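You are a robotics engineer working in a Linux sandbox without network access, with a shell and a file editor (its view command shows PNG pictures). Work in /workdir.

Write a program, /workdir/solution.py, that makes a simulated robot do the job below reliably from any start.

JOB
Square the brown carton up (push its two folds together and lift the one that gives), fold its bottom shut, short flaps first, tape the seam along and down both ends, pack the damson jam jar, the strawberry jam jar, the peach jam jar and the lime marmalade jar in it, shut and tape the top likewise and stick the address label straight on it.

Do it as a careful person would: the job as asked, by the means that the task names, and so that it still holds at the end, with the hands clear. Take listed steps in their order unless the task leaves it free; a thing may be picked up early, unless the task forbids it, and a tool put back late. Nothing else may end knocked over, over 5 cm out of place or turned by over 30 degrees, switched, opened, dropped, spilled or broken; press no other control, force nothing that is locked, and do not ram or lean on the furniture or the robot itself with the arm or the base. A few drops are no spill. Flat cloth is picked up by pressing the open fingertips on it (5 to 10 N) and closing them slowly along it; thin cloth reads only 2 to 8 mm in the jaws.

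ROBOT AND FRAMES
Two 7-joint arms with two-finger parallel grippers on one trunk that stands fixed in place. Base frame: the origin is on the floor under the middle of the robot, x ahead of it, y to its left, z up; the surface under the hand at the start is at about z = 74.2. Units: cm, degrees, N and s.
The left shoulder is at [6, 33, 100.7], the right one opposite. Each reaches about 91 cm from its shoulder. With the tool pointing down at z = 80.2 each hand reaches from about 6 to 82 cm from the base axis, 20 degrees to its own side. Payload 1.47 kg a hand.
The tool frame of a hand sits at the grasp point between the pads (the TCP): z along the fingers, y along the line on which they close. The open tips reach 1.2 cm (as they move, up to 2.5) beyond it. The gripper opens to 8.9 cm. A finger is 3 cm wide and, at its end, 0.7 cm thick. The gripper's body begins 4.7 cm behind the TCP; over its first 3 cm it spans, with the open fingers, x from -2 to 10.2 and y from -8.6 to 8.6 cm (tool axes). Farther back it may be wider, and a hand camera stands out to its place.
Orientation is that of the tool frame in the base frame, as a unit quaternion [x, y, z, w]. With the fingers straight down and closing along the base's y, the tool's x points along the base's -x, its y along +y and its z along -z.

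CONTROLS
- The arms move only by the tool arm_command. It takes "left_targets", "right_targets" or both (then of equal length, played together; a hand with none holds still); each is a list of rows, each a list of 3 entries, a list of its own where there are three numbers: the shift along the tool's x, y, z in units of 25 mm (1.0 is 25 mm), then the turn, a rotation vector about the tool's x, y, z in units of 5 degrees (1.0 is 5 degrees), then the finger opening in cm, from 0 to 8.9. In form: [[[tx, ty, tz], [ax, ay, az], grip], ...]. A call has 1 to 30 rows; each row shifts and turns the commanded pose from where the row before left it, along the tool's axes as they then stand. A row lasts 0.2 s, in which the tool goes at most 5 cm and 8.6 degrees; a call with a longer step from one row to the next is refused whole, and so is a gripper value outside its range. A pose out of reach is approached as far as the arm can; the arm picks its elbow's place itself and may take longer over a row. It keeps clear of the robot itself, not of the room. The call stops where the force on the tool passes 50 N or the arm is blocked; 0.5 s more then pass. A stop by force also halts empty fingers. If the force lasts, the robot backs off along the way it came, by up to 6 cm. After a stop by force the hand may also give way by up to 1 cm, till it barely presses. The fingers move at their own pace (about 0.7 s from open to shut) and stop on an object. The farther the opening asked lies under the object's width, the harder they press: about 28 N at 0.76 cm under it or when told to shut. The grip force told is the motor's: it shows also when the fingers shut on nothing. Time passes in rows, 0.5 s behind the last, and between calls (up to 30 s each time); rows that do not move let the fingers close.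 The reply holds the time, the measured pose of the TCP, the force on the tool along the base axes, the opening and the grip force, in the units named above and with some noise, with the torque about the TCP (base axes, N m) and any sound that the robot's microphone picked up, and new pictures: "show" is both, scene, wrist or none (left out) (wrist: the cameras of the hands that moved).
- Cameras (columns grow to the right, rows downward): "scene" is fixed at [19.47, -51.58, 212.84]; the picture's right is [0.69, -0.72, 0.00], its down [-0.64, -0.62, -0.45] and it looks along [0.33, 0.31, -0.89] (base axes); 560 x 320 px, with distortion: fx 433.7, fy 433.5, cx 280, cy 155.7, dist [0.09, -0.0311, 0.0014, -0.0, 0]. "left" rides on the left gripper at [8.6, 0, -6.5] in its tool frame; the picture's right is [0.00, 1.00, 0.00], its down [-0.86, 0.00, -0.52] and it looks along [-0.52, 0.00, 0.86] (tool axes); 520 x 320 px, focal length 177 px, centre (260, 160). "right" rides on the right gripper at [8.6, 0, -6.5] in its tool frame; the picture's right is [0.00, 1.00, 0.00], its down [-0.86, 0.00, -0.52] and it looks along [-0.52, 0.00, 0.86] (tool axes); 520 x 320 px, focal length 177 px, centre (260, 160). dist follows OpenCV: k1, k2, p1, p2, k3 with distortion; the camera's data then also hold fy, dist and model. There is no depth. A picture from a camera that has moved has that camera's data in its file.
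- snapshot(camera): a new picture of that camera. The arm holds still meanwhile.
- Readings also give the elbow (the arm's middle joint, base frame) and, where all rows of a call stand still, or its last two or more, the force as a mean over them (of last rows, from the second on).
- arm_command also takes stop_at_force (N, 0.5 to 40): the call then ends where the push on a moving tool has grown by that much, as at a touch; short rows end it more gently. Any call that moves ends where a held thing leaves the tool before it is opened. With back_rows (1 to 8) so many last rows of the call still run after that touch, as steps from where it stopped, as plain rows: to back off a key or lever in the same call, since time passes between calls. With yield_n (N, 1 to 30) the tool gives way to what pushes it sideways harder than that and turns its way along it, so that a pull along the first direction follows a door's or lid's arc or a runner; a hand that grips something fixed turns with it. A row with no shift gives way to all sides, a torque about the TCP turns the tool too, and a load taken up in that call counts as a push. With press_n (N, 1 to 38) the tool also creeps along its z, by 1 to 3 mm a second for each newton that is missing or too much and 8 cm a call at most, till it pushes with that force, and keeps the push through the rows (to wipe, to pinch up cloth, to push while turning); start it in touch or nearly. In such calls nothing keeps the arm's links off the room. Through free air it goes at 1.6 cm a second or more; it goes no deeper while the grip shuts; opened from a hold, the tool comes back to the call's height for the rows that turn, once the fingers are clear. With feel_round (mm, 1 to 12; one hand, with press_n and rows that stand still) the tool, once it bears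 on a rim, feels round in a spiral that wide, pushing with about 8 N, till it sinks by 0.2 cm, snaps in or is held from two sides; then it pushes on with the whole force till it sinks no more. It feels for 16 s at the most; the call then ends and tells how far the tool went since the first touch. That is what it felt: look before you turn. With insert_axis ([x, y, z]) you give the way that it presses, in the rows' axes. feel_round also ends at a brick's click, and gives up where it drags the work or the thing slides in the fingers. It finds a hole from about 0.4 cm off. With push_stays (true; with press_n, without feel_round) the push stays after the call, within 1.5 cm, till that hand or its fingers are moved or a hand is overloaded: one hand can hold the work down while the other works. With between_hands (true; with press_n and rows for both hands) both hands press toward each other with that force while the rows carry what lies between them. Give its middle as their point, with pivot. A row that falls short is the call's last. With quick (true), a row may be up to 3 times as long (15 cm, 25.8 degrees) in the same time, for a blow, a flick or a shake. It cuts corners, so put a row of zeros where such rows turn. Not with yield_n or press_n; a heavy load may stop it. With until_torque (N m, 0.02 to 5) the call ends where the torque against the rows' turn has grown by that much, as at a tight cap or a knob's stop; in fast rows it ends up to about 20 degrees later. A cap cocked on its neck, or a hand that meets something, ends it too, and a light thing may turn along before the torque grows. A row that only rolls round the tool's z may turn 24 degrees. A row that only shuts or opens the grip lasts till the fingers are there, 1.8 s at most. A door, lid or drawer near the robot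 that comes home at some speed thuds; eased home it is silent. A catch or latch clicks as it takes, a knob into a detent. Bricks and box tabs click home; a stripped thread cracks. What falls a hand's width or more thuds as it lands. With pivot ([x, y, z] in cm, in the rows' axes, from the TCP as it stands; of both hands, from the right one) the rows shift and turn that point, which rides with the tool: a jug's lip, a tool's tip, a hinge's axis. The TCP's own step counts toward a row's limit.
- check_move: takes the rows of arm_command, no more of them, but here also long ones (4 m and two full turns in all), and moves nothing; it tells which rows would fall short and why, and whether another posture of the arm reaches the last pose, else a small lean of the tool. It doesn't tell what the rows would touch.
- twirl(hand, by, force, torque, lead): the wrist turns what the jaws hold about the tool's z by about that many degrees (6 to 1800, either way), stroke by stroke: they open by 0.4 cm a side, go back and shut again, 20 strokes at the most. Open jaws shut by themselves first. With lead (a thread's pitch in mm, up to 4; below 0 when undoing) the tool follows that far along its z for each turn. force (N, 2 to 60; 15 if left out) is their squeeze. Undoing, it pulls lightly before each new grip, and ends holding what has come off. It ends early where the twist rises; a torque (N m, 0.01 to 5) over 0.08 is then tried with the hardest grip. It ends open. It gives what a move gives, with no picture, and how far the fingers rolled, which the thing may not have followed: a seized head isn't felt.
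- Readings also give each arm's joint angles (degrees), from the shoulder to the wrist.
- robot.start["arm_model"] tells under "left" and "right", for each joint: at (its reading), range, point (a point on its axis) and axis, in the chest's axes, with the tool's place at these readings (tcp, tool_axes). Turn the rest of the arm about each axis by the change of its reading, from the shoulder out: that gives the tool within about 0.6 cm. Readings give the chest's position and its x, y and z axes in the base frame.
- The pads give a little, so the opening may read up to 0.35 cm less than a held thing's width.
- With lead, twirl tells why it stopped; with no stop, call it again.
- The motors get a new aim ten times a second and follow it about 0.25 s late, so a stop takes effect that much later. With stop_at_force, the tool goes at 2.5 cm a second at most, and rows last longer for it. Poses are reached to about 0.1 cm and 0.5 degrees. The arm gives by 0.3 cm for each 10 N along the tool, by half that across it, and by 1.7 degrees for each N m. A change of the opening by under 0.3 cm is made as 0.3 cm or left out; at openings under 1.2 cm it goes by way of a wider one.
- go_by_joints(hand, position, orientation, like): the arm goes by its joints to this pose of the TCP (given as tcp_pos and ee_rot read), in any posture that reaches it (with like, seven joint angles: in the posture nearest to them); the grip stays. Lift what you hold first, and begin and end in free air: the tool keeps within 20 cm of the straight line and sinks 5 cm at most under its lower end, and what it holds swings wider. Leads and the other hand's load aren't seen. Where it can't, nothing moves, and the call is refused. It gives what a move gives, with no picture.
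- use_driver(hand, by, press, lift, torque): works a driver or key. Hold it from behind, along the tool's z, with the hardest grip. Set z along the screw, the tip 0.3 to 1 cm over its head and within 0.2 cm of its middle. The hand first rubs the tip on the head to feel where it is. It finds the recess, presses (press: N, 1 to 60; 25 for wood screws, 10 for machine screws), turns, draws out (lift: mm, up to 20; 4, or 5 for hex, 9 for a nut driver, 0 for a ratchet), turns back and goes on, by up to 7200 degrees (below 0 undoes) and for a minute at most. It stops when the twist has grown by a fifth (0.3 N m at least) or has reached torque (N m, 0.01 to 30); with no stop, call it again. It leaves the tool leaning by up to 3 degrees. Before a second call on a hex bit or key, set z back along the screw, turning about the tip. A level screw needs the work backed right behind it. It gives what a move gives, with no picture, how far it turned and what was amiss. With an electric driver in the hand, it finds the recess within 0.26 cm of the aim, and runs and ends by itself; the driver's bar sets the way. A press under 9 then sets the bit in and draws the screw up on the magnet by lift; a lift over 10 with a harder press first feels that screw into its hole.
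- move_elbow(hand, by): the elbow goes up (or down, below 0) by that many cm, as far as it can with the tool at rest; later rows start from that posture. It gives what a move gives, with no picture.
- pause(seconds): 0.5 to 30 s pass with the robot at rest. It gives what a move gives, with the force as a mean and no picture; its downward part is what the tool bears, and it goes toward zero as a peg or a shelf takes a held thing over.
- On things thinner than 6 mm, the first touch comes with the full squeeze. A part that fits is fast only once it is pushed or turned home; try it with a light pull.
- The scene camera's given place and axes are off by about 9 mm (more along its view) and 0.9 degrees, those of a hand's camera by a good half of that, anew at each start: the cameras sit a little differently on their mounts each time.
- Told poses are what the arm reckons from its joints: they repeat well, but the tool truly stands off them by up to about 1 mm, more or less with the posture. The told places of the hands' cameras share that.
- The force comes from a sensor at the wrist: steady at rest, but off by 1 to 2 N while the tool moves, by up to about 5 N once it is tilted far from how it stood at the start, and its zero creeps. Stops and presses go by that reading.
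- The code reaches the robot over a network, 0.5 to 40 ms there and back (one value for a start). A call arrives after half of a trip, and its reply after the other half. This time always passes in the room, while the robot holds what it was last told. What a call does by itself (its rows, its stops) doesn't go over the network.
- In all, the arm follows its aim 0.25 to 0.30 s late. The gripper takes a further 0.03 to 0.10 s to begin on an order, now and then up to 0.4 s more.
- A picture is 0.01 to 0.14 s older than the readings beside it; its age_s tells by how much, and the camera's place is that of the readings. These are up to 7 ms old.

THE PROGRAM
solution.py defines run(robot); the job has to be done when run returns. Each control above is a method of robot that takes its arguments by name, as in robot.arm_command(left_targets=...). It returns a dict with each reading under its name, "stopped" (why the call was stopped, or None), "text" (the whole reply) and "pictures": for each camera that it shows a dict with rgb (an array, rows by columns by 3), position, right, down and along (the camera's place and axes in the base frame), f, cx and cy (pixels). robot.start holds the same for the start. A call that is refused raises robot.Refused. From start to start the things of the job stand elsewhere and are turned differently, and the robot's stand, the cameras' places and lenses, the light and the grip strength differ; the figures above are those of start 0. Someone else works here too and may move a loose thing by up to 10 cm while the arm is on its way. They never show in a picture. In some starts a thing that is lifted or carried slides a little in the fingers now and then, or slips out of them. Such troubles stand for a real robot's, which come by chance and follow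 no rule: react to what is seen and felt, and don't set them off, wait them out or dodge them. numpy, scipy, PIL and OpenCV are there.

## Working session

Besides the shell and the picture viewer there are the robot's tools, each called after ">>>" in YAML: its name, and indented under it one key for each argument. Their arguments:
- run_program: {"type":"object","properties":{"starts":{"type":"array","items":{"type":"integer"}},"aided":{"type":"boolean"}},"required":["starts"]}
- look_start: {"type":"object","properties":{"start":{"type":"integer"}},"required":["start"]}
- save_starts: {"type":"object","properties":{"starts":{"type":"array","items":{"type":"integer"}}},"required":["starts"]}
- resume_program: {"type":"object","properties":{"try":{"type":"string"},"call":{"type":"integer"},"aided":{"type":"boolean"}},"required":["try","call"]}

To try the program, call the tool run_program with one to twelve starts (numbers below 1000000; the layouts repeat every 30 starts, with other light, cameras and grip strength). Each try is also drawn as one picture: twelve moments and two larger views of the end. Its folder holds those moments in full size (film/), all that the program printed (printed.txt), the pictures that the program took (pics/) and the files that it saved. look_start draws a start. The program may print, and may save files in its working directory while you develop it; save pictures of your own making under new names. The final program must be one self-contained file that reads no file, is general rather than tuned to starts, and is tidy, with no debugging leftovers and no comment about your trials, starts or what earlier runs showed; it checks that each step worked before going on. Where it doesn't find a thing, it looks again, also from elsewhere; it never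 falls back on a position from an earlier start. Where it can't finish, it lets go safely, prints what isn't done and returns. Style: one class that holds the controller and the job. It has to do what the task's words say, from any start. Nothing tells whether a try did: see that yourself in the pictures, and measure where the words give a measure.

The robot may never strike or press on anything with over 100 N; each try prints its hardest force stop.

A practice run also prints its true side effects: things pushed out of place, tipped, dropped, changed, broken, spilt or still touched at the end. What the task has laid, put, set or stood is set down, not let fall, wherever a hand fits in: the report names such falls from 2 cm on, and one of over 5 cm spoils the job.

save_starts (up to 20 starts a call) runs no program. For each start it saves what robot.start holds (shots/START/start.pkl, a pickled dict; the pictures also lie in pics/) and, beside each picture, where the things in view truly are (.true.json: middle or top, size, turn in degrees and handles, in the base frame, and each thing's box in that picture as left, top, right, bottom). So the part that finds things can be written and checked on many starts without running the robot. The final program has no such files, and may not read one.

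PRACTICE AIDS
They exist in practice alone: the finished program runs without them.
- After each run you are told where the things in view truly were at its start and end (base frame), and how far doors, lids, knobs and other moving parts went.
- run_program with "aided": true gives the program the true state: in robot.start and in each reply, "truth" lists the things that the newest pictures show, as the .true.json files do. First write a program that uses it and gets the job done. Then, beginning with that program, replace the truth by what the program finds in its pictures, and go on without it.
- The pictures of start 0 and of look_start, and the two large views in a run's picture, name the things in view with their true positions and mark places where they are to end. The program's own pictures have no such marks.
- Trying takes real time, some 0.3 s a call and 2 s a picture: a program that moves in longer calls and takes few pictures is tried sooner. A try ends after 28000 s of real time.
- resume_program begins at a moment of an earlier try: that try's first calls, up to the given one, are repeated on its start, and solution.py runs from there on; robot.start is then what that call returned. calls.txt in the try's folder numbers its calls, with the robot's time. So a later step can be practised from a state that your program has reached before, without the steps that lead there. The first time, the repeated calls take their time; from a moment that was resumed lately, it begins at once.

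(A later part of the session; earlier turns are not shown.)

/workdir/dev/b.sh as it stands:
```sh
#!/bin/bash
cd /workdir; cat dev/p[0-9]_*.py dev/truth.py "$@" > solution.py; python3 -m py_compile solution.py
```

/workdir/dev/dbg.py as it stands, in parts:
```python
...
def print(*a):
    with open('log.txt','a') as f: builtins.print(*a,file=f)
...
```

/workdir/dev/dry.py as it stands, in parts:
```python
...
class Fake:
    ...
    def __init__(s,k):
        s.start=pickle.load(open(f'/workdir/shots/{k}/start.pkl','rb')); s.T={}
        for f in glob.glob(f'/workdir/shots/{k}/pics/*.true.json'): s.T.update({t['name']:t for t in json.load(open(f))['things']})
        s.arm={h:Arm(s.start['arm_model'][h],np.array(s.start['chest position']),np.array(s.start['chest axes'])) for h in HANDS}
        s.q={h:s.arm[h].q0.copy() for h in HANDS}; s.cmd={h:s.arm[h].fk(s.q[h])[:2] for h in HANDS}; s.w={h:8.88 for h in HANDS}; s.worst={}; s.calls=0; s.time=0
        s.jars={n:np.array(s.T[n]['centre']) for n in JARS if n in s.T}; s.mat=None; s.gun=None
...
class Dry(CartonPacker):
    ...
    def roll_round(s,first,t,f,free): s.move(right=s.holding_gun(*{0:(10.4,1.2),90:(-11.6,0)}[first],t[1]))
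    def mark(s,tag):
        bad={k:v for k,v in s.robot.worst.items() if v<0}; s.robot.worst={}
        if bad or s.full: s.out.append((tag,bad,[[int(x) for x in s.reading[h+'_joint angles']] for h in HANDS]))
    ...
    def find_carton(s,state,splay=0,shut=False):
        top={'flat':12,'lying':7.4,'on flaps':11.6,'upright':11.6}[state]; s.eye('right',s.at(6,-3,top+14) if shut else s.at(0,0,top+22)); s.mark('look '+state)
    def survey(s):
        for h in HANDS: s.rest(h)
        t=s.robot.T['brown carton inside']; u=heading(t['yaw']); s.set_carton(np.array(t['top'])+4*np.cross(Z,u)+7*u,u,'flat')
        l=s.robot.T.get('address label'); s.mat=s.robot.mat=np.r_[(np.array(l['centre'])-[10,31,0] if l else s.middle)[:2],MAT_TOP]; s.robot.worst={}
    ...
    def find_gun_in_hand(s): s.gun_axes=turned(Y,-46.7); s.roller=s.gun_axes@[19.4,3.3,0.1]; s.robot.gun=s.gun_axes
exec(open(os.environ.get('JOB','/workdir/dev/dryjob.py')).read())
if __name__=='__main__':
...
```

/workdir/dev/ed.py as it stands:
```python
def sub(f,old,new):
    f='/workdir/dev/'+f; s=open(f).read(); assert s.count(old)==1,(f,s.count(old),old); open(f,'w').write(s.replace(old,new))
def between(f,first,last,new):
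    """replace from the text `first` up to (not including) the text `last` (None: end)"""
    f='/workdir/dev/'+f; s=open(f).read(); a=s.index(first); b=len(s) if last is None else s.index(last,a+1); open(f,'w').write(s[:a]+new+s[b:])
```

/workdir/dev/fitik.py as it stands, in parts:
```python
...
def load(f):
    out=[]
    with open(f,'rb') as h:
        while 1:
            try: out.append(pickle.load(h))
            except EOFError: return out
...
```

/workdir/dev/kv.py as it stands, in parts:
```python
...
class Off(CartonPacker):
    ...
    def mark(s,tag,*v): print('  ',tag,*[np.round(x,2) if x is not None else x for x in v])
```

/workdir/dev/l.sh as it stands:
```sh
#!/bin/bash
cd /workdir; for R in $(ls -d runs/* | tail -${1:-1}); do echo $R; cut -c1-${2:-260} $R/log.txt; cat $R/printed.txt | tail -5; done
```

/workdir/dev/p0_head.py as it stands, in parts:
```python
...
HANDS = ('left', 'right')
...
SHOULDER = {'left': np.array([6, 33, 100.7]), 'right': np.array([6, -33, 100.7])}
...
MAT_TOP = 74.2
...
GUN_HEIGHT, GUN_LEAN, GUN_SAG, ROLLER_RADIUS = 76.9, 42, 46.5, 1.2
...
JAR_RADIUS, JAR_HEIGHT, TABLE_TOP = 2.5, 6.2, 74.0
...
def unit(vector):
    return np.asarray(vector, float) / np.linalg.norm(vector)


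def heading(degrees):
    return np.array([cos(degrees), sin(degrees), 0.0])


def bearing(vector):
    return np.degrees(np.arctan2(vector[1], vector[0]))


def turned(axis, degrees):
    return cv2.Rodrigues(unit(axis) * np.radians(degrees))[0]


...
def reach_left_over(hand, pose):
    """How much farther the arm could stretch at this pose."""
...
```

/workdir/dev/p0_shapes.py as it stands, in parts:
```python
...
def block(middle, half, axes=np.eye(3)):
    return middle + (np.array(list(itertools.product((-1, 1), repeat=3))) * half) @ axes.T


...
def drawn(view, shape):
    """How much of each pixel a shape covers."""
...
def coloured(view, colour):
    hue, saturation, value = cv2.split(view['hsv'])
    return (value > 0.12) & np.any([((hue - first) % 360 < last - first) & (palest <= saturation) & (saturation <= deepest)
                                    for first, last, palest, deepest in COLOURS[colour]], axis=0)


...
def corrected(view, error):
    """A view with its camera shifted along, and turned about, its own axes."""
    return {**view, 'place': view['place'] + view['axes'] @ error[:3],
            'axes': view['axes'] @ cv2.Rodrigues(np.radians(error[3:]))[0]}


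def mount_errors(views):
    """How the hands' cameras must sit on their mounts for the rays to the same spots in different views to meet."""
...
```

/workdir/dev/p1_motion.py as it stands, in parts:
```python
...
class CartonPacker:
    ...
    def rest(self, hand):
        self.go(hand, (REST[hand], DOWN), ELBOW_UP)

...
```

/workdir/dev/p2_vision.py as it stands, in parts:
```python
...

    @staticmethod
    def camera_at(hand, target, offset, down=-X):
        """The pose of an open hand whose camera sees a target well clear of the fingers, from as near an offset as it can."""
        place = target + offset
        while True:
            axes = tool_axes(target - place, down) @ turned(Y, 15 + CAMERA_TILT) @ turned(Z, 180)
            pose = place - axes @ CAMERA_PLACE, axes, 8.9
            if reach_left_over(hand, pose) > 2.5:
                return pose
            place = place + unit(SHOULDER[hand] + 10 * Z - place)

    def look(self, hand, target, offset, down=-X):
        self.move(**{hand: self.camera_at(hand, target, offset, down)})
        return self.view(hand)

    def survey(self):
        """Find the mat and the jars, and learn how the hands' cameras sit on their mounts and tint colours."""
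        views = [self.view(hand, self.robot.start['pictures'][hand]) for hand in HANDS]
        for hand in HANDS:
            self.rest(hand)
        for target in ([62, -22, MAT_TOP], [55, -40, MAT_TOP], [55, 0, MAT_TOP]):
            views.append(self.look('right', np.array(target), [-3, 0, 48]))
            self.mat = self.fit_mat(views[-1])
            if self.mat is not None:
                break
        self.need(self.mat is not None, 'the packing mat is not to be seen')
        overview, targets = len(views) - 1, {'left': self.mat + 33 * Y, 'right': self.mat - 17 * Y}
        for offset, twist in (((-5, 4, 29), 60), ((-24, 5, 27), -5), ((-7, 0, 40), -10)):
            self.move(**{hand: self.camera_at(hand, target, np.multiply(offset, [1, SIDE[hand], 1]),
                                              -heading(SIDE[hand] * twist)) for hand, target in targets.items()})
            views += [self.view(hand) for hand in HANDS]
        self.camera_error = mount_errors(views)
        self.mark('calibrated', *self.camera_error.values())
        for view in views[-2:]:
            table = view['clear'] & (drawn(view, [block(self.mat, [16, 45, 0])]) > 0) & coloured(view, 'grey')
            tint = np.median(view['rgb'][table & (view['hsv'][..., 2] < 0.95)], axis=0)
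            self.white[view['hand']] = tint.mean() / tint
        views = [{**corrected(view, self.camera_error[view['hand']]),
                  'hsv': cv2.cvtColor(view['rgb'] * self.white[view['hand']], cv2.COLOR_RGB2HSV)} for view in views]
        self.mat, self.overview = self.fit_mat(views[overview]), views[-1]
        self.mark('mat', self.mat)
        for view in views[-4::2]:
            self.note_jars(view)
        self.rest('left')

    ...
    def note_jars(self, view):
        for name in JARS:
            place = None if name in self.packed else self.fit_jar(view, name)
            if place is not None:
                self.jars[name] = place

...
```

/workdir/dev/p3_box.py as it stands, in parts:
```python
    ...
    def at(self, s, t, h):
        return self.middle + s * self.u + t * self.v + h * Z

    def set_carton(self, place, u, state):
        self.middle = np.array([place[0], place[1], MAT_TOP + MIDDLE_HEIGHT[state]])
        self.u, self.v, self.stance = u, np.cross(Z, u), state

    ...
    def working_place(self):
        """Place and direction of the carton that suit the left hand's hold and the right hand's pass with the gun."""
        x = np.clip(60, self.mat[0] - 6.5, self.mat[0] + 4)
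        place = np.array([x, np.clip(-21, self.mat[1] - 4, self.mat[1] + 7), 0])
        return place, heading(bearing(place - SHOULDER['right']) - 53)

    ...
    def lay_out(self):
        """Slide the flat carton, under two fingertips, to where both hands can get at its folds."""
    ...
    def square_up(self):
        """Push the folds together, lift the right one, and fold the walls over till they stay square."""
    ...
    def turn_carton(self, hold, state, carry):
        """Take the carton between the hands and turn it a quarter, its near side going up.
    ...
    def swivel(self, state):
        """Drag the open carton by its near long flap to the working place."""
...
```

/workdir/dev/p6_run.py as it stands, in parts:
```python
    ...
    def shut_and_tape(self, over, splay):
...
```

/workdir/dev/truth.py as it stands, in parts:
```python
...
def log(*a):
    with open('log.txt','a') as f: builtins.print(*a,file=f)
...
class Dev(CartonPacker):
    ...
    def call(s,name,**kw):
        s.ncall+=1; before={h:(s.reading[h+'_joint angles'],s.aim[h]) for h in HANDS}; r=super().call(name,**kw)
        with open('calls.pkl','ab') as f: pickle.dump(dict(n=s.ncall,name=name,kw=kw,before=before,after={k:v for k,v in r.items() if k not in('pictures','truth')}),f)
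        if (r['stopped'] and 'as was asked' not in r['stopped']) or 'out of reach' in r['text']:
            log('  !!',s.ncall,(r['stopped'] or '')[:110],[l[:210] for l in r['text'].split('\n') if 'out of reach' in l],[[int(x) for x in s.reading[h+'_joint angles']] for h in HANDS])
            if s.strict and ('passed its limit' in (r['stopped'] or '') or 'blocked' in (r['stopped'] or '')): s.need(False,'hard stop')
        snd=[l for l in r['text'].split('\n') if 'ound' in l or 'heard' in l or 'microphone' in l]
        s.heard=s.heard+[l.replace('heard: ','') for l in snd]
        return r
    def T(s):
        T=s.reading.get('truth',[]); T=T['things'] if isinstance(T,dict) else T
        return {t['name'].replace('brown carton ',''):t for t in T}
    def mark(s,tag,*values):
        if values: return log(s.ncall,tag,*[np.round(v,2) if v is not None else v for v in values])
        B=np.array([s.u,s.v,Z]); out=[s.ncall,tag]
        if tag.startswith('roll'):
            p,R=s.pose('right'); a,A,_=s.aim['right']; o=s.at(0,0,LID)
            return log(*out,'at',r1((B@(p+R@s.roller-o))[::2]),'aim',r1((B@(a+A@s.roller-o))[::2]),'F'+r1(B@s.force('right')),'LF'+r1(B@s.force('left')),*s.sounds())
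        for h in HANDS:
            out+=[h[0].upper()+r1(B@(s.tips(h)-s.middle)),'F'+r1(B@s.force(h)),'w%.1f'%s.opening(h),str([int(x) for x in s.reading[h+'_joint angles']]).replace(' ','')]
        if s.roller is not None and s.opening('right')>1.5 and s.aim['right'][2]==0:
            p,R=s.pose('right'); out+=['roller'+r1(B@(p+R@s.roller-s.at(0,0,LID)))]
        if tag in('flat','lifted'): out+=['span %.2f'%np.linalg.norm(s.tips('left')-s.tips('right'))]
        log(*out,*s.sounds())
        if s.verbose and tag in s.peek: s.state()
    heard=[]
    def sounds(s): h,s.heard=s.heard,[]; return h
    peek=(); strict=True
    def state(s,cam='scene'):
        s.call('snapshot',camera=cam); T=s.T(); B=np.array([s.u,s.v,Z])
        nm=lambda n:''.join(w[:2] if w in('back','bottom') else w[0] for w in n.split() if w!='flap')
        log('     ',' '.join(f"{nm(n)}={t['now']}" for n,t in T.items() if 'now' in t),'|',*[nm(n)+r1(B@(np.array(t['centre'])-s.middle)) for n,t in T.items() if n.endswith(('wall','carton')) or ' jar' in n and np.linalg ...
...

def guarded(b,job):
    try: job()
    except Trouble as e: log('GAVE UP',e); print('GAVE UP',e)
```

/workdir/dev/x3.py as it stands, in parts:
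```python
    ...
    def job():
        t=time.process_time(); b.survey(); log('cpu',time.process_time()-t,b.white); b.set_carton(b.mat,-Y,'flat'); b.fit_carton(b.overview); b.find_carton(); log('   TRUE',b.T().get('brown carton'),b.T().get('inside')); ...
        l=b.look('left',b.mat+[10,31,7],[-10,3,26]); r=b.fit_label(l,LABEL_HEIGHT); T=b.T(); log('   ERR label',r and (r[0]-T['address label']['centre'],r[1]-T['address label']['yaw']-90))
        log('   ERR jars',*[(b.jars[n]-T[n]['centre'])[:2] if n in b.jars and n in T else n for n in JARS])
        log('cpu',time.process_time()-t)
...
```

```bash
cd /workdir && python3 - <<'E'
exec(open('dev/ed.py').read())
sub('p2_vision.py',"""            if reach_left_over(hand, pose) > 2.5:
                return pose
            place = place + unit(SHOULDER[hand] + 10 * Z - place)
""","""            spare = reach_left_over(hand, pose)
            if 2.5 < spare < 42:
                return pose
            place = place + unit(SHOULDER[hand] + 10 * Z - place) * (1 if spare < 20 else -1)
""")
between('p2_vision.py',"        self.camera_error = mount_errors(views)","    @staticmethod\n    def fit_mat","""        views = self.calibrated(views)
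        self.mat, self.overview = self.fit_mat(views[overview]), views[-1]
        self.mark('mat', self.mat)
        for view in views[-4::2]:
            self.note_jars(view)
        self.rest('left')

    def calibrated(self, views):
        \"\"\"Set the cameras' errors and tints from the first views, and give these views as they truly are.\"\"\"
        self.camera_error = mount_errors(views)
        self.mark('calibrated', *self.camera_error.values())
        for view in views[-2:]:
            table = view['clear'] & (drawn(view, [block(self.mat, [16, 45, 0])]) > 0) & coloured(view, 'grey')
            tint = np.median(view['rgb'][table & (view['hsv'][..., 2] < 0.95)], axis=0)
            self.white[view['hand']] = tint.mean() / tint
        return [{**corrected(view, self.camera_error[view['hand']]),
                 'hsv': cv2.cvtColor(view['rgb'] * self.white[view['hand']], cv2.COLOR_RGB2HSV)} for view in views]

""")
sub('p2_vision.py','''"""Find the mat and the jars, and learn how the hands' cameras sit on their mounts and tint colours."""''','''"""Look over the table from several places: find the mat and the jars, and calibrate the hands' cameras."""''')
sub('truth.py',"        s.ncall+=1; before=","""        with open('states.pkl','ab') as f: pickle.dump((s.ncall,{k:v for k,v in s.__dict__.items() if k not in('robot','reading','overview','peek','heard')}),f)
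        s.ncall+=1; before=""")
sub('truth.py',"def guarded(b,job):","""def resumed(robot):
    import base64; b=Dev(robot); b.__dict__.update(pickle.loads(base64.b64decode(STATE))); return b
def guarded(b,job):""")
sub('truth.py',"    try: job()\n    except Trouble as e: log('GAVE UP',e); print('GAVE UP',e)","    try: job()\n    except Trouble as e: log('GAVE UP',repr(e))\n    b.state()")
between('dry.py',"    def mark(s,tag):","exec(open(os.environ","""    def mark(s,tag,*values):
        if values: return
        bad={k:v for k,v in s.robot.worst.items() if v<0}; s.robot.worst={}
        if bad or s.full: s.out.append((tag,bad,[[int(x) for x in s.reading[h+'_joint angles']] for h in HANDS]))
    def view(s,hand,picture=None): s.mark('view '+s.stance); return None
    def calibrated(s,views): return views
    def fit_mat(s,view): s.robot.mat=np.r_[MATS[s.robot.k],MAT_TOP]; return s.robot.mat
    def fit_carton(s,view,shut=False):
        if s.stance=='flat' and not s.seen:
            t=s.robot.T['brown carton inside']; u=heading(t['yaw']); s.seen=True; return np.r_[(np.array(t['top'])+4*np.cross(Z,u)+7*u)[:2],t['yaw'],0,0]
        return np.r_[s.middle[:2],bearing(s.u),0,0]
    seen=False
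    def fit_gun(s,view): return np.array([s.mat[0]+1.5,s.mat[1]-34,GUN_HEIGHT]),6
    def fit_jar(s,view,name,foot=TABLE_TOP): return s.robot.jars.get(name)
    def fit_label(s,view,height): l=s.robot.T['address label']; return np.array(l['centre']),l['yaw']+90
    def find_gun_in_hand(s): s.gun_axes=turned(Y,-46.7); s.roller=s.gun_axes@[19.4,3.3,0.1]; s.robot.gun=s.gun_axes; return True
MATS=pickle.load(open('/workdir/dev/mats.pkl','rb'))
""")
sub('dry.py',"        s.start=pickle.load(","        s.k=k; s.start=pickle.load(")
E
cat > dev/r.sh <<'E'
#!/bin/bash
# r.sh try call xN.py : build for resume_program with the packer's state after that call
cd /workdir; python3 - "$1" "$2" > /tmp/state.py <<'P'
import pickle,sys,base64
f=open(f'/workdir/runs/{sys.argv[1]}/states.pkl','rb')
while True:
    n,d=pickle.load(f)
    if n==int(sys.argv[2]): break
print('STATE=%r'%base64.b64encode(pickle.dumps(d)))
P
dev/b.sh /tmp/state.py $3
E
chmod +x dev/r.sh
python3 - <<'E'
exec(open('/workdir/dev/kv.py').read())
M={}
for k in range(30):
    S=pickle.load(open(f'/workdir/shots/{k}/start.pkl','rb')); res=[]
    import json; T={}
    for f in glob.glob(f'/workdir/shots/{k}/pics/*.true.json'): T.update({t['name']:t for t in json.load(open(f))['things']})
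    p=S['pictures']['scene']; K=np.array([[p['f'],0,p['cx']],[0,p.get('fy',p['f']),p['cy']],[0,0,1]]); rgb=cv2.undistort(p['rgb'],K,np.array(p.get('dist',[0,0,0,0,0.])))
    v=dict(rgb=rgb/np.float32(255),f=p['f'],centre=np.array([p['cx'],p['cy']]),place=np.array(p['position']),axes=np.column_stack([p[a] for a in('right','down','along')])); v['hsv']=cv2.cvtColor(v['rgb'],cv2.COLOR_RGB2HSV)
    l=T.get('carton leaflet',{}).get('centre'); b=T.get('biscuit press leaflet',{}).get('centre'); a=T.get('address label',{}).get('centre')
    m=np.array(l[:2])-[30.3,-20] if l else np.array(b[:2])-[29.4,24] if b else None
    print(k,m,l,b,a,T.get('red tape gun',{}).get('centre')); M[k]=m if m is not None else np.array(a[:2])-[10,31]
pickle.dump(M,open('/workdir/dev/mats.pkl','wb'))
E
```

```text
0 None None None [71.0, 13.0, 81.5] None
1 None None None [66.0, 8.0, 81.5] None
2 None None None [76.0, 8.0, 81.5] None
3 None None None [68.4, 7.0, 81.5] None
4 None None None [71.0, 13.0, 81.5] None
5 None None None [66.0, 3.0, 81.5] None
6 None None None [71.0, 18.0, 81.5] None
7 None None None [76.0, 8.0, 81.5] None
8 None None None [69.2, 2.4, 81.5] None
9 None None None [71.0, -2.0, 81.5] None
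10 None None None [74.9, 17.6, 81.5] None
11 None None None [71.2, 2.6, 81.5] None
12 None None None [74.0, 12.6, 81.5] None
13 None None None [79.7, 7.5, 81.5] None
14 None None None [66.0, 13.0, 81.5] None
15 None None None [73.8, -1.8, 81.5] None
16 None None None [75.2, 8.2, 81.5] None
17 None None None [71.0, 3.0, 81.5] None
18 None None None [71.2, 3.8, 81.5] None
19 None None None [86.0, 13.0, 81.5] None
20 None None None [80.7, -0.5, 81.5] None
21 None None None [74.9, 11.9, 81.5] None
22 None None None [81.0, 8.0, 81.5] [73.0, -58.3, 76.9]
23 None None None [71.0, 13.0, 81.5] None
24 None None None [76.0, 18.0, 81.5] None
25 None None None [75.0, 19.0, 81.5] None
26 None None None [76.0, 13.0, 81.5] None
27 None None None [76.0, 18.0, 81.5] None
28 None None None [79.4, -0.8, 81.5] None
29 None None None [64.7, 4.3, 81.5] None
```

```bash
cd /workdir && python3 - <<'E'
import pickle,numpy as np
M=pickle.load(open('dev/mats.pkl','rb'))
M={k:np.round((m-[1,2])/5)*5+[1.1,2] for k,m in M.items()}; print({k:tuple(np.round(m).astype(int).tolist()) for k,m in M.items()}); pickle.dump(M,open('dev/mats.pkl','wb'))
E
cat > dev/dryjob.py <<'E'
def job(b):
    b.survey(); b.set_carton(b.mat,-Y,'flat'); b.find_carton(); b.mark('survey')
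    for state,over,splay in (('on flaps',118,0),('upright',108,30)):
        if state=='upright': b.robot.jars={}
        b.rest('left'); b.rest('right'); b.set_carton(*b.working_place(),state); b.robot.worst={}; b.find_carton()
        b.shut_and_tape(over,splay); b.mark('end '+state)
E
time python3 dev/dry.py
```

```text
{0: (61, -18), 1: (56, -23), 2: (66, -23), 3: (56, -23), 4: (61, -18), 5: (56, -28), 6: (61, -13), 7: (66, -23), 8: (61, -28), 9: (61, -33), 10: (66, -13), 11: (61, -28), 12: (66, -18), 13: (71, -23), 14: (56, -18), 15: (66, -33), 16: (66, -23), 17: (61, -28), 18: (61, -28), 19: (76, -18), 20: (71, -33), 21: (66, -18), 22: (71, -23), 23: (61, -18), 24: (66, -13), 25: (66, -13), 26: (66, -18), 27: (66, -13), 28: (71, -33), 29: (56, -28)}
down near wall | R J7 | n=30 0:-2.0 1:-2.0 2:-2.0 3:-2.0 4:-2.0
cut | R J7 | n=20 16:-0.6 23:-0.6 29:-0.6 14:-0.6 12:-0.6
gun down | R table | n=30 6:-0.9 4:-0.9 0:-0.9 23:-0.9 29:-0.9
gun down | R board | n=30 5:-0.7 29:-0.7 0:-0.7 4:-0.7 23:-0.7
view flat | L ik | n=6 25:-3.0 10:-2.9 27:-2.9 24:-2.8 6:-0.3
far flap | L ik | n=5 27:-0.3 25:-0.3 10:-0.3 24:-0.3 6:-0.3
far flap | L J5 | n=5 6:-5.0 10:-5.0 24:-5.0 25:-5.0 27:-5.0
far flap | L J7 | n=5 6:-1.5 10:-1.5 24:-1.5 25:-1.5 27:-1.5
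over | L J5 | n=5 10:-3.4 25:-3.4 6:-3.4 27:-3.4 24:-3.4
over | L torso | n=5 10:-1.5 25:-1.5 24:-1.5 27:-1.5 6:-1.4
view flat | L J5 | n=5 10:-1.4 25:-1.4 19:-1.4 24:-1.4 27:-1.4
down near wall | R torso | n=5 20:-1.3 28:-1.2 22:-0.7 13:-0.6 19:-0.5
view flat | L J7 | n=1 19:-1.0
short ready | R reach | n=1 19:-2.0
half way | R reach | n=1 19:-1.7
cut | R J3 | n=1 19:-2.6
gun down | R J3 | n=1 19:-0.8
real	0m47.402s
user	1m29.807s
sys	0m0.187s
```

```bash
cd /workdir && FULL=1 python3 dev/dry.py 25 | head -14; cat > dev/x1.py <<'E'
def run(robot):
    b=Dev(robot); b.peek=('lifted','released','down','short released','shut','cut')
    def job():
        b.survey(); b.set_carton(b.mat,-Y,'flat'); b.find_carton(); b.lay_out(); b.square_up(); b.turn_carton((0,1.4),'on flaps',15.8); b.find_carton(); b.swivel('on flaps')
        b.shut_and_tape(118,0); b.rest('right')
        b.look('left',b.at(-10,0,3),-16*b.u+10*Z,-b.u); b.rest('left'); b.look('right',b.at(10,0,3),16*b.u+12*Z,b.u);  b.look('right',b.at(0,0,5),22*Z,-b.v)
    guarded(b,job)
E
dev/b.sh dev/x1.py
```

```text
25 [ 66.1 -13.   74.2] 117 calls 271 s
   view flat {} [[89,-29,-65,119,-27,75,-145],[55,-10,-25,114,-4,75,-148]]
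   view flat {} [[89,-29,-65,119,-27,75,-145],[55,-10,-25,114,-4,75,-148]]
   view flat {} [[4,-23,8,114,3,88,11],[4,-13,9,110,-2,64,14]]
   view flat {} [[0,8,20,115,-21,44,95],[-3,3,11,121,-14,39,80]]
   view flat {} [[0,8,20,115,-21,44,95],[-3,3,11,121,-14,39,80]]
   view flat {'L J5': -1.4} [[-10,-1,21,138,-157,3,164],[18,-4,-16,144,118,10,-114]]
   view flat {} [[-10,-1,21,138,-157,3,164],[18,-4,-16,144,118,10,-114]]
   view flat {'L ik': -3.0} [[36,-15,-19,128,-14,41,14],[-12,-17,12,130,9,41,-15]]
   view flat {} [[36,-15,-19,128,-14,41,14],[-12,-17,12,130,9,41,-15]]
   view flat {} [[4,-23,8,114,3,88,11],[-8,5,32,115,-15,42,33]]
   survey {} [[4,-23,8,114,3,88,11],[-8,5,32,115,-15,42,33]]
   view on flaps {} [[4,-23,8,114,3,88,11],[5,-15,14,118,-4,57,22]]
   short ready {} [[12,5,29,128,-38,8,40],[0,34,8,70,0,70,42]]
```

>>> run_program:
  starts: [0]
  aided: true

```text
start 0: the program ran to its end; ended at 277 s after 156 calls; force stops 0; side effects: jp gun is still touched; jam carton back bottom is still touched; picture: runs/050_start0/film.png
truly, at the start (base frame, cm): brown carton middle [60.0, -11.0, 74.4], turned -90.0 degrees; damson jam jar middle [53.1, 16.0, 77.1], turned -117.0 degrees; brown carton inside top [56.0, -11.0, 81.5], turned -90.0 degrees; strawberry jam jar middle [47.0, 5.7, 77.2], turned 133.0 degrees; peach jam jar middle [49.5, 25.4, 77.1], turned 138.0 degrees; lime marmalade jar middle [63.3, 19.9, 77.1], turned 174.0 degrees; address label middle [71.0, 13.0, 81.5], turned -90.0 degrees; brown carton left bottom flap middle [52.3, -8.0, 75.0], turned to 0.0 degrees (shut 90.0, open 0.0); brown carton front bottom flap middle [51.9, -11.0, 74.4], turned to 0.0 degrees (shut 90.0, open 0.0); brown carton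 back bottom flap middle [51.9, -25.0, 75.3], turned to 0.0 degrees (shut 90.0, open 0.0); brown carton left wall middle [60.0, -8.0, 75.0], turned to 2.0 degrees (shut 90.0, open 0.0); brown carton back wall middle [60.0, -25.0, 75.3], turned to 178.0 degrees (shut 90.0, open 0.0); brown carton left top flap middle [67.7, -8.0, 75.0], turned to 0.0 degrees (shut 90.0, open 0.0); brown carton front top flap middle [68.1, -11.0, 74.4], turned to 0.0 degrees (shut 90.0, open 0.0); brown carton back top flap middle [68.1, -25.0, 75.3], turned to 0.0 degrees (shut 90.0, open 0.0)
truly, at the end (base frame, cm): brown carton middle [55.1, -26.5, 85.9], turned -40.0 degrees; damson jam jar middle [53.1, 16.0, 77.1], turned -117.0 degrees; strawberry jam jar middle [47.0, 5.7, 77.2], turned 133.0 degrees; peach jam jar middle [49.5, 25.4, 77.1], turned 138.0 degrees; lime marmalade jar middle [63.3, 19.9, 77.1], turned 174.0 degrees; address label middle [71.0, 13.0, 81.5], turned -90.0 degrees; brown carton left bottom flap middle [54.6, -16.9, 90.0], turned to 89.9 degrees (shut 90.0, open 0.0); red tape gun middle [51.3, -15.0, 111.1], turned -40.0 degrees; brown carton back bottom flap middle [62.3, -18.4, 90.4], turned to 90.2 degrees (shut 90.0, open 0.0); brown carton left wall middle [52.0, -14.6, 85.8], turned to 88.2 degrees (shut 90.0, open 0.0); brown carton back wall middle [64.5, -15.7, 85.8], turned to 91.8 degrees (shut 90.0, open 0.0); brown carton front bottom flap middle [57.3, -23.7, 90.4], turned to 90.2 degrees (shut 90.0, open 0.0); brown carton left top flap middle [52.0, -14.6, 78.1], turned to 0.0 degrees (shut 90.0, open 0.0); brown carton right bottom flap middle [65.0, -25.2, 90.0], turned to 89.9 degrees (shut 90.0, open 0.0); brown carton back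 top flap middle [64.5, -15.7, 77.7], turned to 0.6 degrees (shut 90.0, open 0.0); brown carton front top flap middle [55.1, -26.5, 77.7], turned to 0.4 degrees (shut 90.0, open 0.0)
truly, parts that move: brown carton left bottom flap turns from 90 (shut) to 0 (open) degrees: 0 at the start, 0 to 103.9 on the way, 89.9 at the end; brown carton front bottom flap turns from 90 (shut) to 0 (open) degrees: 0 at the start, -0.2 to 90.3 on the way, 90.2 at the end; brown carton back bottom flap turns from 90 (shut) to 0 (open) degrees: 0 at the start, 0 to 90.3 on the way, 90.2 at the end; brown carton left wall turns from 90 (shut) to 0 (open) degrees: 2 at the start, 2 to 135 on the way, 88.2 at the end; brown carton back wall turns from 90 (shut) to 0 (open) degrees: 178 at the start, 45 to 178 on the way, 91.8 at the end; brown carton left top flap turns from 90 (shut) to 0 (open) degrees: 0 at the start, 0 to 0 on the way, 0 at the end; brown carton front top flap turns from 90 (shut) to 0 (open) degrees: 0 at the start, -0.7 to 1 on the way, 0.4 at the end; brown carton back top flap turns from 90 (shut) to 0 (open) degrees: 0 at the start, -0.3 to 1 on the way, 0.6 at the end
```

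```bash
cd /workdir && dev/l.sh 1 230 | grep -v ' fit .*jar'
```

```text
runs/050_start0
13 calibrated [-0.47 -1.15  0.43  0.17 -0.46  0.35] [-0.01 -0.56  1.48  0.25 -0.08  0.19]
13 mat [ 60.85 -17.94  74.2 ]
16 carton fit [ 59.86 -18.14 -89.95   0.     0.  ] 0.96
20 dragged L[-42.2,-19.9,35.9] F[-0.1,0.1,0.0] w8.9 [5,-23,6,114,2,88,11] R[3.5,-2.8,6.0] F[0.4,-0.3,0.2] w7.0 [-10,22,24,114,-12,45,21]
22 carton fit [ 57.54 -21.11 -89.7    0.     0.  ] 0.96
27 floor L[-18.9,0.2,-0.5] F[-0.2,0.0,0.2] w0.0 [19,41,14,94,-4,40,34] R[18.9,0.1,-0.5] F[0.1,-0.1,0.1] w0.0 [-19,27,12,116,-15,37,4]
29 flat L[-17.9,0.4,-0.5] F[-11.7,-1.1,4.0] w0.0 [21,43,14,91,-5,42,36] R[17.9,0.1,0.5] F[10.8,-0.2,0.3] w0.0 [-17,26,12,116,-15,38,6] span 35.78
31 lifted L[-17.6,0.8,-0.4] F[-21.4,-0.7,6.0] w0.0 [22,44,13,89,-5,43,36] R[17.4,0.1,3.7] F[18.7,0.0,4.4] w0.0 [-17,22,13,116,-13,42,5] span 35.20
      lw=19.6 lbo=0.0 lt=0.0 baw=160.5 fbo=0.1 ft=0.1 bat=0.0 babo=0.0 | bc[-7.2,0.5,-0.3] lw[-10.6,0.6,2.3] baw[6.0,0.2,4.7] -91.0
33 eased L[-17.5,0.4,-0.5] F[-7.8,0.7,2.2] w0.0 [21,43,14,91,-5,42,36] R[17.6,0.0,3.6] F[6.8,0.2,1.1] w0.0 [-18,22,13,116,-13,42,4]
34 arc L[-10.4,0.5,-0.4] F[-5.7,0.3,2.5] w0.0 [-2,55,41,98,12,18,9] R[11.9,0.7,12.8] F[2.4,1.0,8.4] w0.0 [-20,14,20,111,0,54,-1]
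36 over L[-24.1,0.3,23.4] F[0.1,-0.2,0.4] w0.0 [-33,22,58,105,25,49,5] R[2.2,0.4,9.7] F[-0.0,-1.1,3.5] w0.0 [6,26,17,101,-35,69,40]
38 released L[-24.1,0.3,23.4] F[0.1,0.2,0.3] w0.0 [-33,22,58,105,25,49,5] R[9.5,0.5,25.0] F[0.2,0.1,-0.4] w0.0 [-9,9,18,96,-12,76,11]
      baw=88.8 bat=0.0 babo=0.0 rw=91.2 rt=-0.0 rbo=-0.0 lw=91.2 lt=0.0 lbo=0.0 | bc[-1.6,0.3,-0.3] baw[-1.9,0.3,14.0] rw[8.4,0.3,6.8] lw[-12.0,0.2,6.8] -89.0
41 carton fit [ 57.78 -21.44 -89.81 -17.8   -0.01] 0.95
      true [57.8,-19.3,81.6] -89.4 wall 91.2
44 clamped L[-10.5,0.8,1.3] F[-9.9,-0.2,2.8] w0.0 [-20,92,71,120,-6,-49,-66] R[10.6,0.6,1.4] F[9.0,1.4,2.8] w0.0 [79,-89,-109,137,-12,11,-78]
45 turned L[-10.6,1.4,3.4] F[-10.2,-0.5,-0.1] w0.0 [-13,40,39,92,35,56,7] R[10.5,1.1,3.5] F[11.4,0.6,1.0] w0.0 [124,-50,-118,94,7,73,7]
47 down L[-10.6,1.3,-0.6] F[-12.3,-0.6,4.4] w0.0 [-12,44,38,93,34,53,4] R[10.4,1.3,-0.6] F[9.3,0.6,6.0] w0.0 [125,-55,-120,95,5,69,5]
      rw=89.0 lw=89.0 lbo=0.0 rbo=-0.0 rt=-0.0 lt=0.0 baw=91.0 babo=0.0 bat=0.3 | bc[-0.2,-7.5,0.0] rw[10.0,-0.3,0.0] lw[-10.4,-0.4,0.0] baw[-0.1,6.8,0.0] -90.0
54 carton fit [ 56.25 -12.93 -89.41   0.97  -0.39] 0.92
      true [56.4,-13.0,85.8] -89.2 wall 88.5
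56 pinched L[-37.1,-15.8,23.7] F[-0.2,0.1,0.2] w0.0 [4,-23,7,114,3,88,11] R[-0.1,-7.2,7.6] F[0.4,-0.5,0.1] w0.4 [-2,1,28,116,0,62,114]
61 carton fit [ 60.22 -21.4  -41.53   2.24  -0.04] 0.9
      true [60.3,-21.4,85.8] -40.8 wall 86.8
62 short ready L[-13.3,0.2,8.9] F[0.4,0.3,-0.1] w0.0 [23,10,21,122,-29,8,29] R[13.4,0.5,8.9] F[0.2,-0.6,-0.1] w0.0 [-9,33,15,72,-4,71,46]
63 short over L[-5.7,0.1,4.5] F[3.1,0.6,3.7] w0.0 [31,27,12,105,-37,8,34] R[5.4,0.6,3.6] F[-1.8,-0.5,5.5] w0.0 [-7,23,17,97,-3,56,50]
66 short released L[-14.5,5.8,17.1] F[0.3,0.1,-0.2] w0.0 [6,0,34,120,1,18,-1] R[6.5,0.4,13.8] F[0.3,-0.5,0.2] w0.0 [-7,21,16,82,-2,72,49]
      rbo=63.7 babo=0.0 fbo=-0.2 rw=87.8 lbo=61.8 baw=92.2 lw=87.8 rt=-0.0 bat=1.0 | bc[-0.8,-7.1,0.0] rw[9.6,0.1,0.0] baw[-0.4,7.3,0.0] lw[-10.8,0.1,0.0] -41.0
69 shorts held L[-13.2,7.2,13.1] F[0.6,0.2,0.0] w4.0 [-11,16,60,132,30,-25,-37] R[0.0,-2.4,4.4] F[-0.4,-1.0,3.3] w7.6 [0,14,10,106,-3,58,144]
71 pinched L[-6.9,7.2,9.4] F[0.8,-0.2,0.1] w0.4 [6,29,45,118,33,-27,-46] R[0.0,-2.4,4.3] F[0.0,-0.5,3.0] w7.6 [0,14,10,106,-3,58,144]
72 far flap L[-7.0,3.0,7.5] F[1.3,1.0,0.7] w0.4 [49,44,16,101,57,-59,-96] R[0.0,-2.4,4.3] F[-0.1,-0.9,2.8] w7.6 [0,14,10,106,-3,58,144]
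74 near ready L[-7.0,3.0,7.5] F[0.9,0.4,1.8] w0.4 [49,43,16,102,56,-59,-95] R[-1.9,-10.7,9.2] F[0.2,-0.2,0.1] w0.0 [-3,-13,1,136,28,44,111]
75 near flap L[-7.1,3.5,7.4] F[-0.7,5.1,0.3] w0.4 [49,44,15,101,57,-59,-96] R[-1.8,-2.6,6.7] F[1.4,-5.5,4.5] w0.0 [0,-1,7,128,27,36,118]
76 near held L[-7.1,3.2,7.4] F[0.5,3.5,0.4] w0.4 [49,44,15,101,57,-59,-96] R[4.6,-2.2,5.7] F[-0.8,-3.6,7.7] w0.0 [-2,8,3,118,28,39,113]
80 over L[-4.9,0.0,10.7] F[0.2,0.3,-0.2] w8.9 [28,39,37,76,115,-31,-126] R[4.6,-2.1,5.6] F[0.6,-1.0,5.9] w0.0 [-2,8,4,118,28,39,113]
81 hold L[-4.9,-0.2,6.3] F[1.9,-0.5,4.8] w3.6 [35,36,27,86,107,-23,-111] R[4.6,-2.1,5.6] F[0.4,-1.1,5.7] w0.0 [-2,8,4,118,28,38,113]
87 shut L[-5.0,-0.3,5.9] F[1.2,0.5,15.8] w3.6 [43,34,15,89,108,-17,-106] R[4.5,-12.2,17.3] F[-0.0,-0.1,0.2] w0.0 [-8,-8,-1,118,24,59,111]
      lbo=90.0 fbo=90.3 babo=90.3 lw=88.2 baw=91.8 rbo=90.0 lt=0.0 rw=88.2 ft=-0.2 | bc[-0.5,-7.2,0.0] lw[-10.7,-0.4,0.0] baw[-0.5,7.2,0.0] rw[9.6,0.4,0.0] -40.0
90 carton fit [ 59.52 -21.07 -38.58   4.03   0.  ] 0.96
      true [59.9,-21.1,85.8] -39.4 wall 88.2
91 gun fit [ 62.76 -48.19   4.65] 0.84
93 gun fit [ 62.85 -48.32   4.64] 0.85
96 at gun L[-4.2,0.1,5.9] F[0.5,0.4,16.4] w3.6 [43,34,15,89,108,-17,-106] R[18.0,-23.0,-10.2] F[0.7,0.1,-0.2] w6.5 [-79,53,65,133,43,-27,-92]
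97 gun gripped L[-4.2,0.1,5.9] F[0.8,0.4,16.1] w3.6 [43,34,15,89,108,-17,-106] R[18.2,-22.9,-10.4] F[1.1,-0.1,-0.3] w2.2 [-79,54,66,133,44,-27,-93]
99 gun in hand [49.54  0.2  -0.08] 0.99
99 gun level L[-4.2,0.1,5.9] F[1.1,0.2,15.9] w3.6 [43,34,15,89,108,-17,-106] R[14.2,-26.4,10.9] F[0.4,-0.2,-3.7] w2.2 [-45,0,23,115,4,56,-23] roller[27.4,-20.0,-4.4]
103 roll 12.7 -5.5 3 0 f=1.3,-0.4 at [11.9,-5.4] aim [11.9,-5.4] F[2.3,-0.3,-4.2] LF[0.3,0.5,16.4]
104 roll 11.9 -5.5 3 0 f=4.1,0.2 at [11.7,-5.4] aim [11.2,-5.4] F[5.2,-0.2,-3.6] LF[0.4,0.3,16.4]
105 roll 11.7 -5.5 3 0 f=4.6,-0.4 at [11.7,-5.4] aim [10.9,-5.4] F[5.6,0.0,-4.2] LF[0.3,0.5,16.5]
106 roll 11.7 -4.0 3 0 f=4.9,-0.4 at [11.6,-4.0] aim [10.9,-3.9] F[5.9,-0.4,-4.2] LF[0.1,0.3,16.4] rip
107 roll 11.6 -2.5 3 0 f=5.2,-0.7 at [11.6,-2.5] aim [10.8,-2.4] F[6.2,-0.6,-4.5] LF[0.1,0.3,16.4] rip
108 roll 11.6 -1.0 3 0 f=4.8,-0.1 at [11.6,-1.0] aim [10.8,-0.9] F[5.8,-0.2,-3.9] LF[0.1,0.3,16.5] rip
109 roll 11.6 -0.6 3 0 f=5.4,-0.5 at [11.6,-0.6] aim [10.7,-0.5] F[6.5,-0.7,-4.3] LF[-0.4,0.3,16.7]
110 roll 11.6 -0.2 3 0 f=5.4,-0.7 at [11.5,-0.2] aim [10.6,-0.1] F[6.4,-0.1,-4.5] LF[-0.9,0.5,16.7]
111 roll 11.5 0.2 3 0 f=4.8,2.4 at [11.4,0.5] aim [10.6,0.3] F[5.8,-0.6,-1.4] LF[0.0,0.4,16.5] rip
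112 roll 11.2 0.8 8 31 f=3.7,2.3 at [11.0,0.9] aim [10.4,0.7] F[4.7,0.0,-1.5] LF[0.5,0.3,16.4]
113 roll 10.7 1.2 9 37 f=3.1,4.6 at [10.5,1.4] aim [10.0,1.0] F[4.1,-0.2,0.8] LF[0.4,0.3,16.3]
114 roll 10.1 1.6 13 61 f=0.5,6.5 at [9.5,1.5] aim [9.6,1.3] F[1.6,0.1,2.7] LF[0.8,0.4,16.2]
115 roll 8.5 1.5 18 90 f=1.4,7.9 at [8.5,1.5] aim [8.4,1.1] F[2.4,0.0,4.1] LF[1.0,0.2,16.1]
116 roll 6.5 1.5 18 90 f=0.8,8.9 at [6.6,1.5] aim [6.4,1.0] F[1.8,-0.2,5.1] LF[1.0,0.2,16.0] rip
117 roll 4.5 1.5 18 90 f=1.1,9.0 at [4.6,1.5] aim [4.4,1.0] F[2.1,-0.4,5.2] LF[0.9,0.3,16.1] rip
118 roll 2.5 1.5 18 90 f=0.8,8.9 at [2.5,1.5] aim [2.4,1.0] F[1.9,-0.4,5.1] LF[0.9,0.5,16.2] rip
118 half way L[-4.3,0.1,5.9] F[0.9,0.5,16.2] w3.6 [43,34,15,89,108,-17,-106] R[0.0,1.3,24.2] F[1.9,-0.4,5.1] w2.2 [-35,-19,39,123,49,39,98] roller[2.5,0.1,1.5]
123 anchored L[-6.4,6.3,5.3] F[0.4,0.5,17.5] w0.0 [-11,51,65,89,142,-13,-87] R[-0.0,1.3,24.2] F[1.5,-0.1,5.1] w2.2 [-35,-18,39,122,49,39,98] roller[2.5,0.1,1.5]
124 roll 0.0 1.5 24 90 f=0.5,6.9 at [-0.0,1.5] aim [-0.2,1.1] F[1.5,-0.2,3.1] LF[0.5,0.2,17.5] rip
125 roll -2.0 1.5 29 90 f=0.4,7.4 at [-2.2,1.4] aim [-2.2,1.0] F[1.5,0.3,3.6] LF[0.3,0.2,17.8] rip, rip
126 roll -4.0 1.4 35 90 f=0.9,7.2 at [-4.2,1.4] aim [-4.3,0.9] F[2.0,0.4,3.4] LF[0.3,0.4,17.6] rip
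127 roll -6.0 1.4 40 90 f=0.7,7.1 at [-6.1,1.4] aim [-6.4,0.8] F[1.7,0.4,3.3] LF[0.4,0.2,17.6] rip
128 roll -7.5 1.4 45 90 f=0.9,7.0 at [-7.7,1.3] aim [-7.9,0.7] F[2.0,0.3,3.2] LF[0.4,0.3,17.7] rip
129 roll -8.7 1.3 48 90 f=0.7,7.3 at [-8.9,1.3] aim [-9.1,0.6] F[1.7,-0.0,3.5] LF[0.4,0.1,17.6] rip
  !! 130  ['right hand out of reach, approached as far as the arm can: row 1'] [[-11, 51, 65, 89, 142, -13, -87], [-2, -46, 40, 158, -10, 4, 162]]
131 roll -9.3 1.3 48 90 f=1.0,6.7 at [-9.6,1.3] aim [-9.6,0.7] F[2.1,0.1,2.9] LF[0.4,0.1,17.7]
132 roll -10.0 1.3 48 90 f=0.9,6.6 at [-10.2,1.3] aim [-10.3,0.7] F[1.9,0.5,2.8] LF[0.4,0.0,17.7]
133 roll -10.6 1.3 48 90 f=0.4,-0.1 at [-11.2,0.9] aim [-10.9,0.7] F[1.4,0.3,-3.9] LF[-0.3,0.2,18.0]
134 roll -11.2 0.9 49 110 f=0.2,-0.8 at [-11.5,0.6] aim [-11.2,0.5] F[1.2,0.4,-4.6] LF[0.2,0.2,17.7]
135 roll -11.5 0.6 50 130 f=0.1,-0.4 at [-11.5,0.5] aim [-11.3,0.3] F[1.2,0.2,-4.2] LF[0.3,0.1,17.8]
136 roll -11.5 0.5 52 150 f=-1.0,0.4 at [-11.4,0.6] aim [-11.1,0.5] F[0.0,0.6,-3.4] LF[0.5,0.0,17.7]
137 roll -11.4 0.6 53 170 f=0.3,-0.2 at [-11.1,0.9] aim [-10.8,0.8] F[1.3,0.3,-4.0] LF[0.2,0.0,17.6]
138 roll -11.1 0.9 54 180 f=-0.2,-0.7 at [-10.7,1.3] aim [-10.5,1.2] F[0.8,0.5,-4.5] LF[0.2,0.0,17.8]
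139 roll -10.7 1.3 54 180 f=0.1,-0.4 at [-10.1,1.8] aim [-10.0,1.7] F[1.1,0.4,-4.2] LF[0.3,0.1,17.8]
140 roll -10.1 1.8 54 180 f=-0.1,-0.5 at [-9.7,2.3] aim [-9.5,2.2] F[0.9,0.3,-4.3] LF[0.2,0.2,17.7]
141 roll -9.7 2.3 54 180 f=0.1,-0.3 at [-9.3,2.8] aim [-9.1,2.6] F[1.1,0.5,-4.1] LF[0.2,0.0,17.8]
142 roll -9.3 2.8 54 180 f=0.1,-0.3 at [-8.9,3.2] aim [-8.6,3.1] F[1.1,0.5,-4.1] LF[0.4,0.0,17.8]
143 roll -8.9 3.2 54 180 f=-0.0,-0.9 at [-8.4,3.6] aim [-8.2,3.6] F[1.0,0.7,-4.7] LF[0.4,0.0,17.7]
144 roll -8.4 3.6 54 180 f=0.2,-0.4 at [-7.9,4.1] aim [-7.8,3.9] F[1.2,0.2,-4.2] LF[0.4,0.0,17.7]
145 roll -7.9 4.1 54 180 f=0.2,-0.7 at [-7.4,4.5] aim [-7.2,4.4] F[1.2,0.9,-4.5] LF[-0.1,0.1,17.9]
146 roll -7.4 4.5 54 180 f=0.1,-0.7 at [-6.9,4.9] aim [-6.8,4.8] F[1.2,0.2,-4.5] LF[0.4,0.0,17.8]
147 roll -6.9 4.9 54 180 f=-0.3,-0.9 at [-6.4,5.3] aim [-6.3,5.2] F[0.7,0.2,-4.7] LF[0.1,0.1,17.9]
148 roll -6.4 5.3 54 180 f=0.2,-0.7 at [-5.9,5.7] aim [-5.8,5.6] F[1.2,-0.1,-4.5] LF[0.4,0.2,17.6]
149 roll -5.9 5.7 54 180 f=0.1,-0.4 at [-5.4,6.1] aim [-5.3,6.0] F[1.2,0.3,-4.2] LF[0.3,-0.0,17.7]
150 roll -5.4 6.1 54 180 f=0.1,-0.6 at [-4.8,6.5] aim [-4.7,6.5] F[1.1,0.2,-4.4] LF[0.4,0.0,17.7]
151 roll -4.8 6.5 54 180 f=0.1,-0.6 at [-4.3,6.9] aim [-4.2,6.8] F[1.1,0.2,-4.4] LF[0.3,0.1,17.8]
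152 roll -4.3 6.9 54 180 f=0.1,-0.6 at [-3.8,7.2] aim [-3.7,7.2] F[1.1,0.5,-4.4] LF[0.4,0.0,17.7] snap
153 roll -3.8 7.2 54 180 f=-0.0,-0.4 at [-3.3,7.6] aim [-3.2,7.6] F[1.0,0.5,-4.2] LF[0.3,-0.0,17.7]
154 roll -3.3 7.6 54 180 f=0.0,-0.8 at [-2.7,8.0] aim [-2.6,7.9] F[1.0,0.5,-4.6] LF[0.3,-0.0,17.7]
155 roll -2.7 8.0 54 180 f=0.4,-0.5 at [-2.3,8.3] aim [-2.1,8.3] F[1.5,0.4,-4.3] LF[-0.1,-0.1,17.9]
GAVE UP Trouble('the roller did not find the edge of the carton')
      lbo=89.9 babo=90.2 lw=88.2 baw=91.8 fbo=90.2 lt=0.0 rbo=89.9 bat=0.6 rw=88.2 | bc[-0.1,-7.0,0.1] lw[-9.9,0.4,0.0] baw[0.5,7.3,0.0] rw[10.5,-0.0,0.1] None
```

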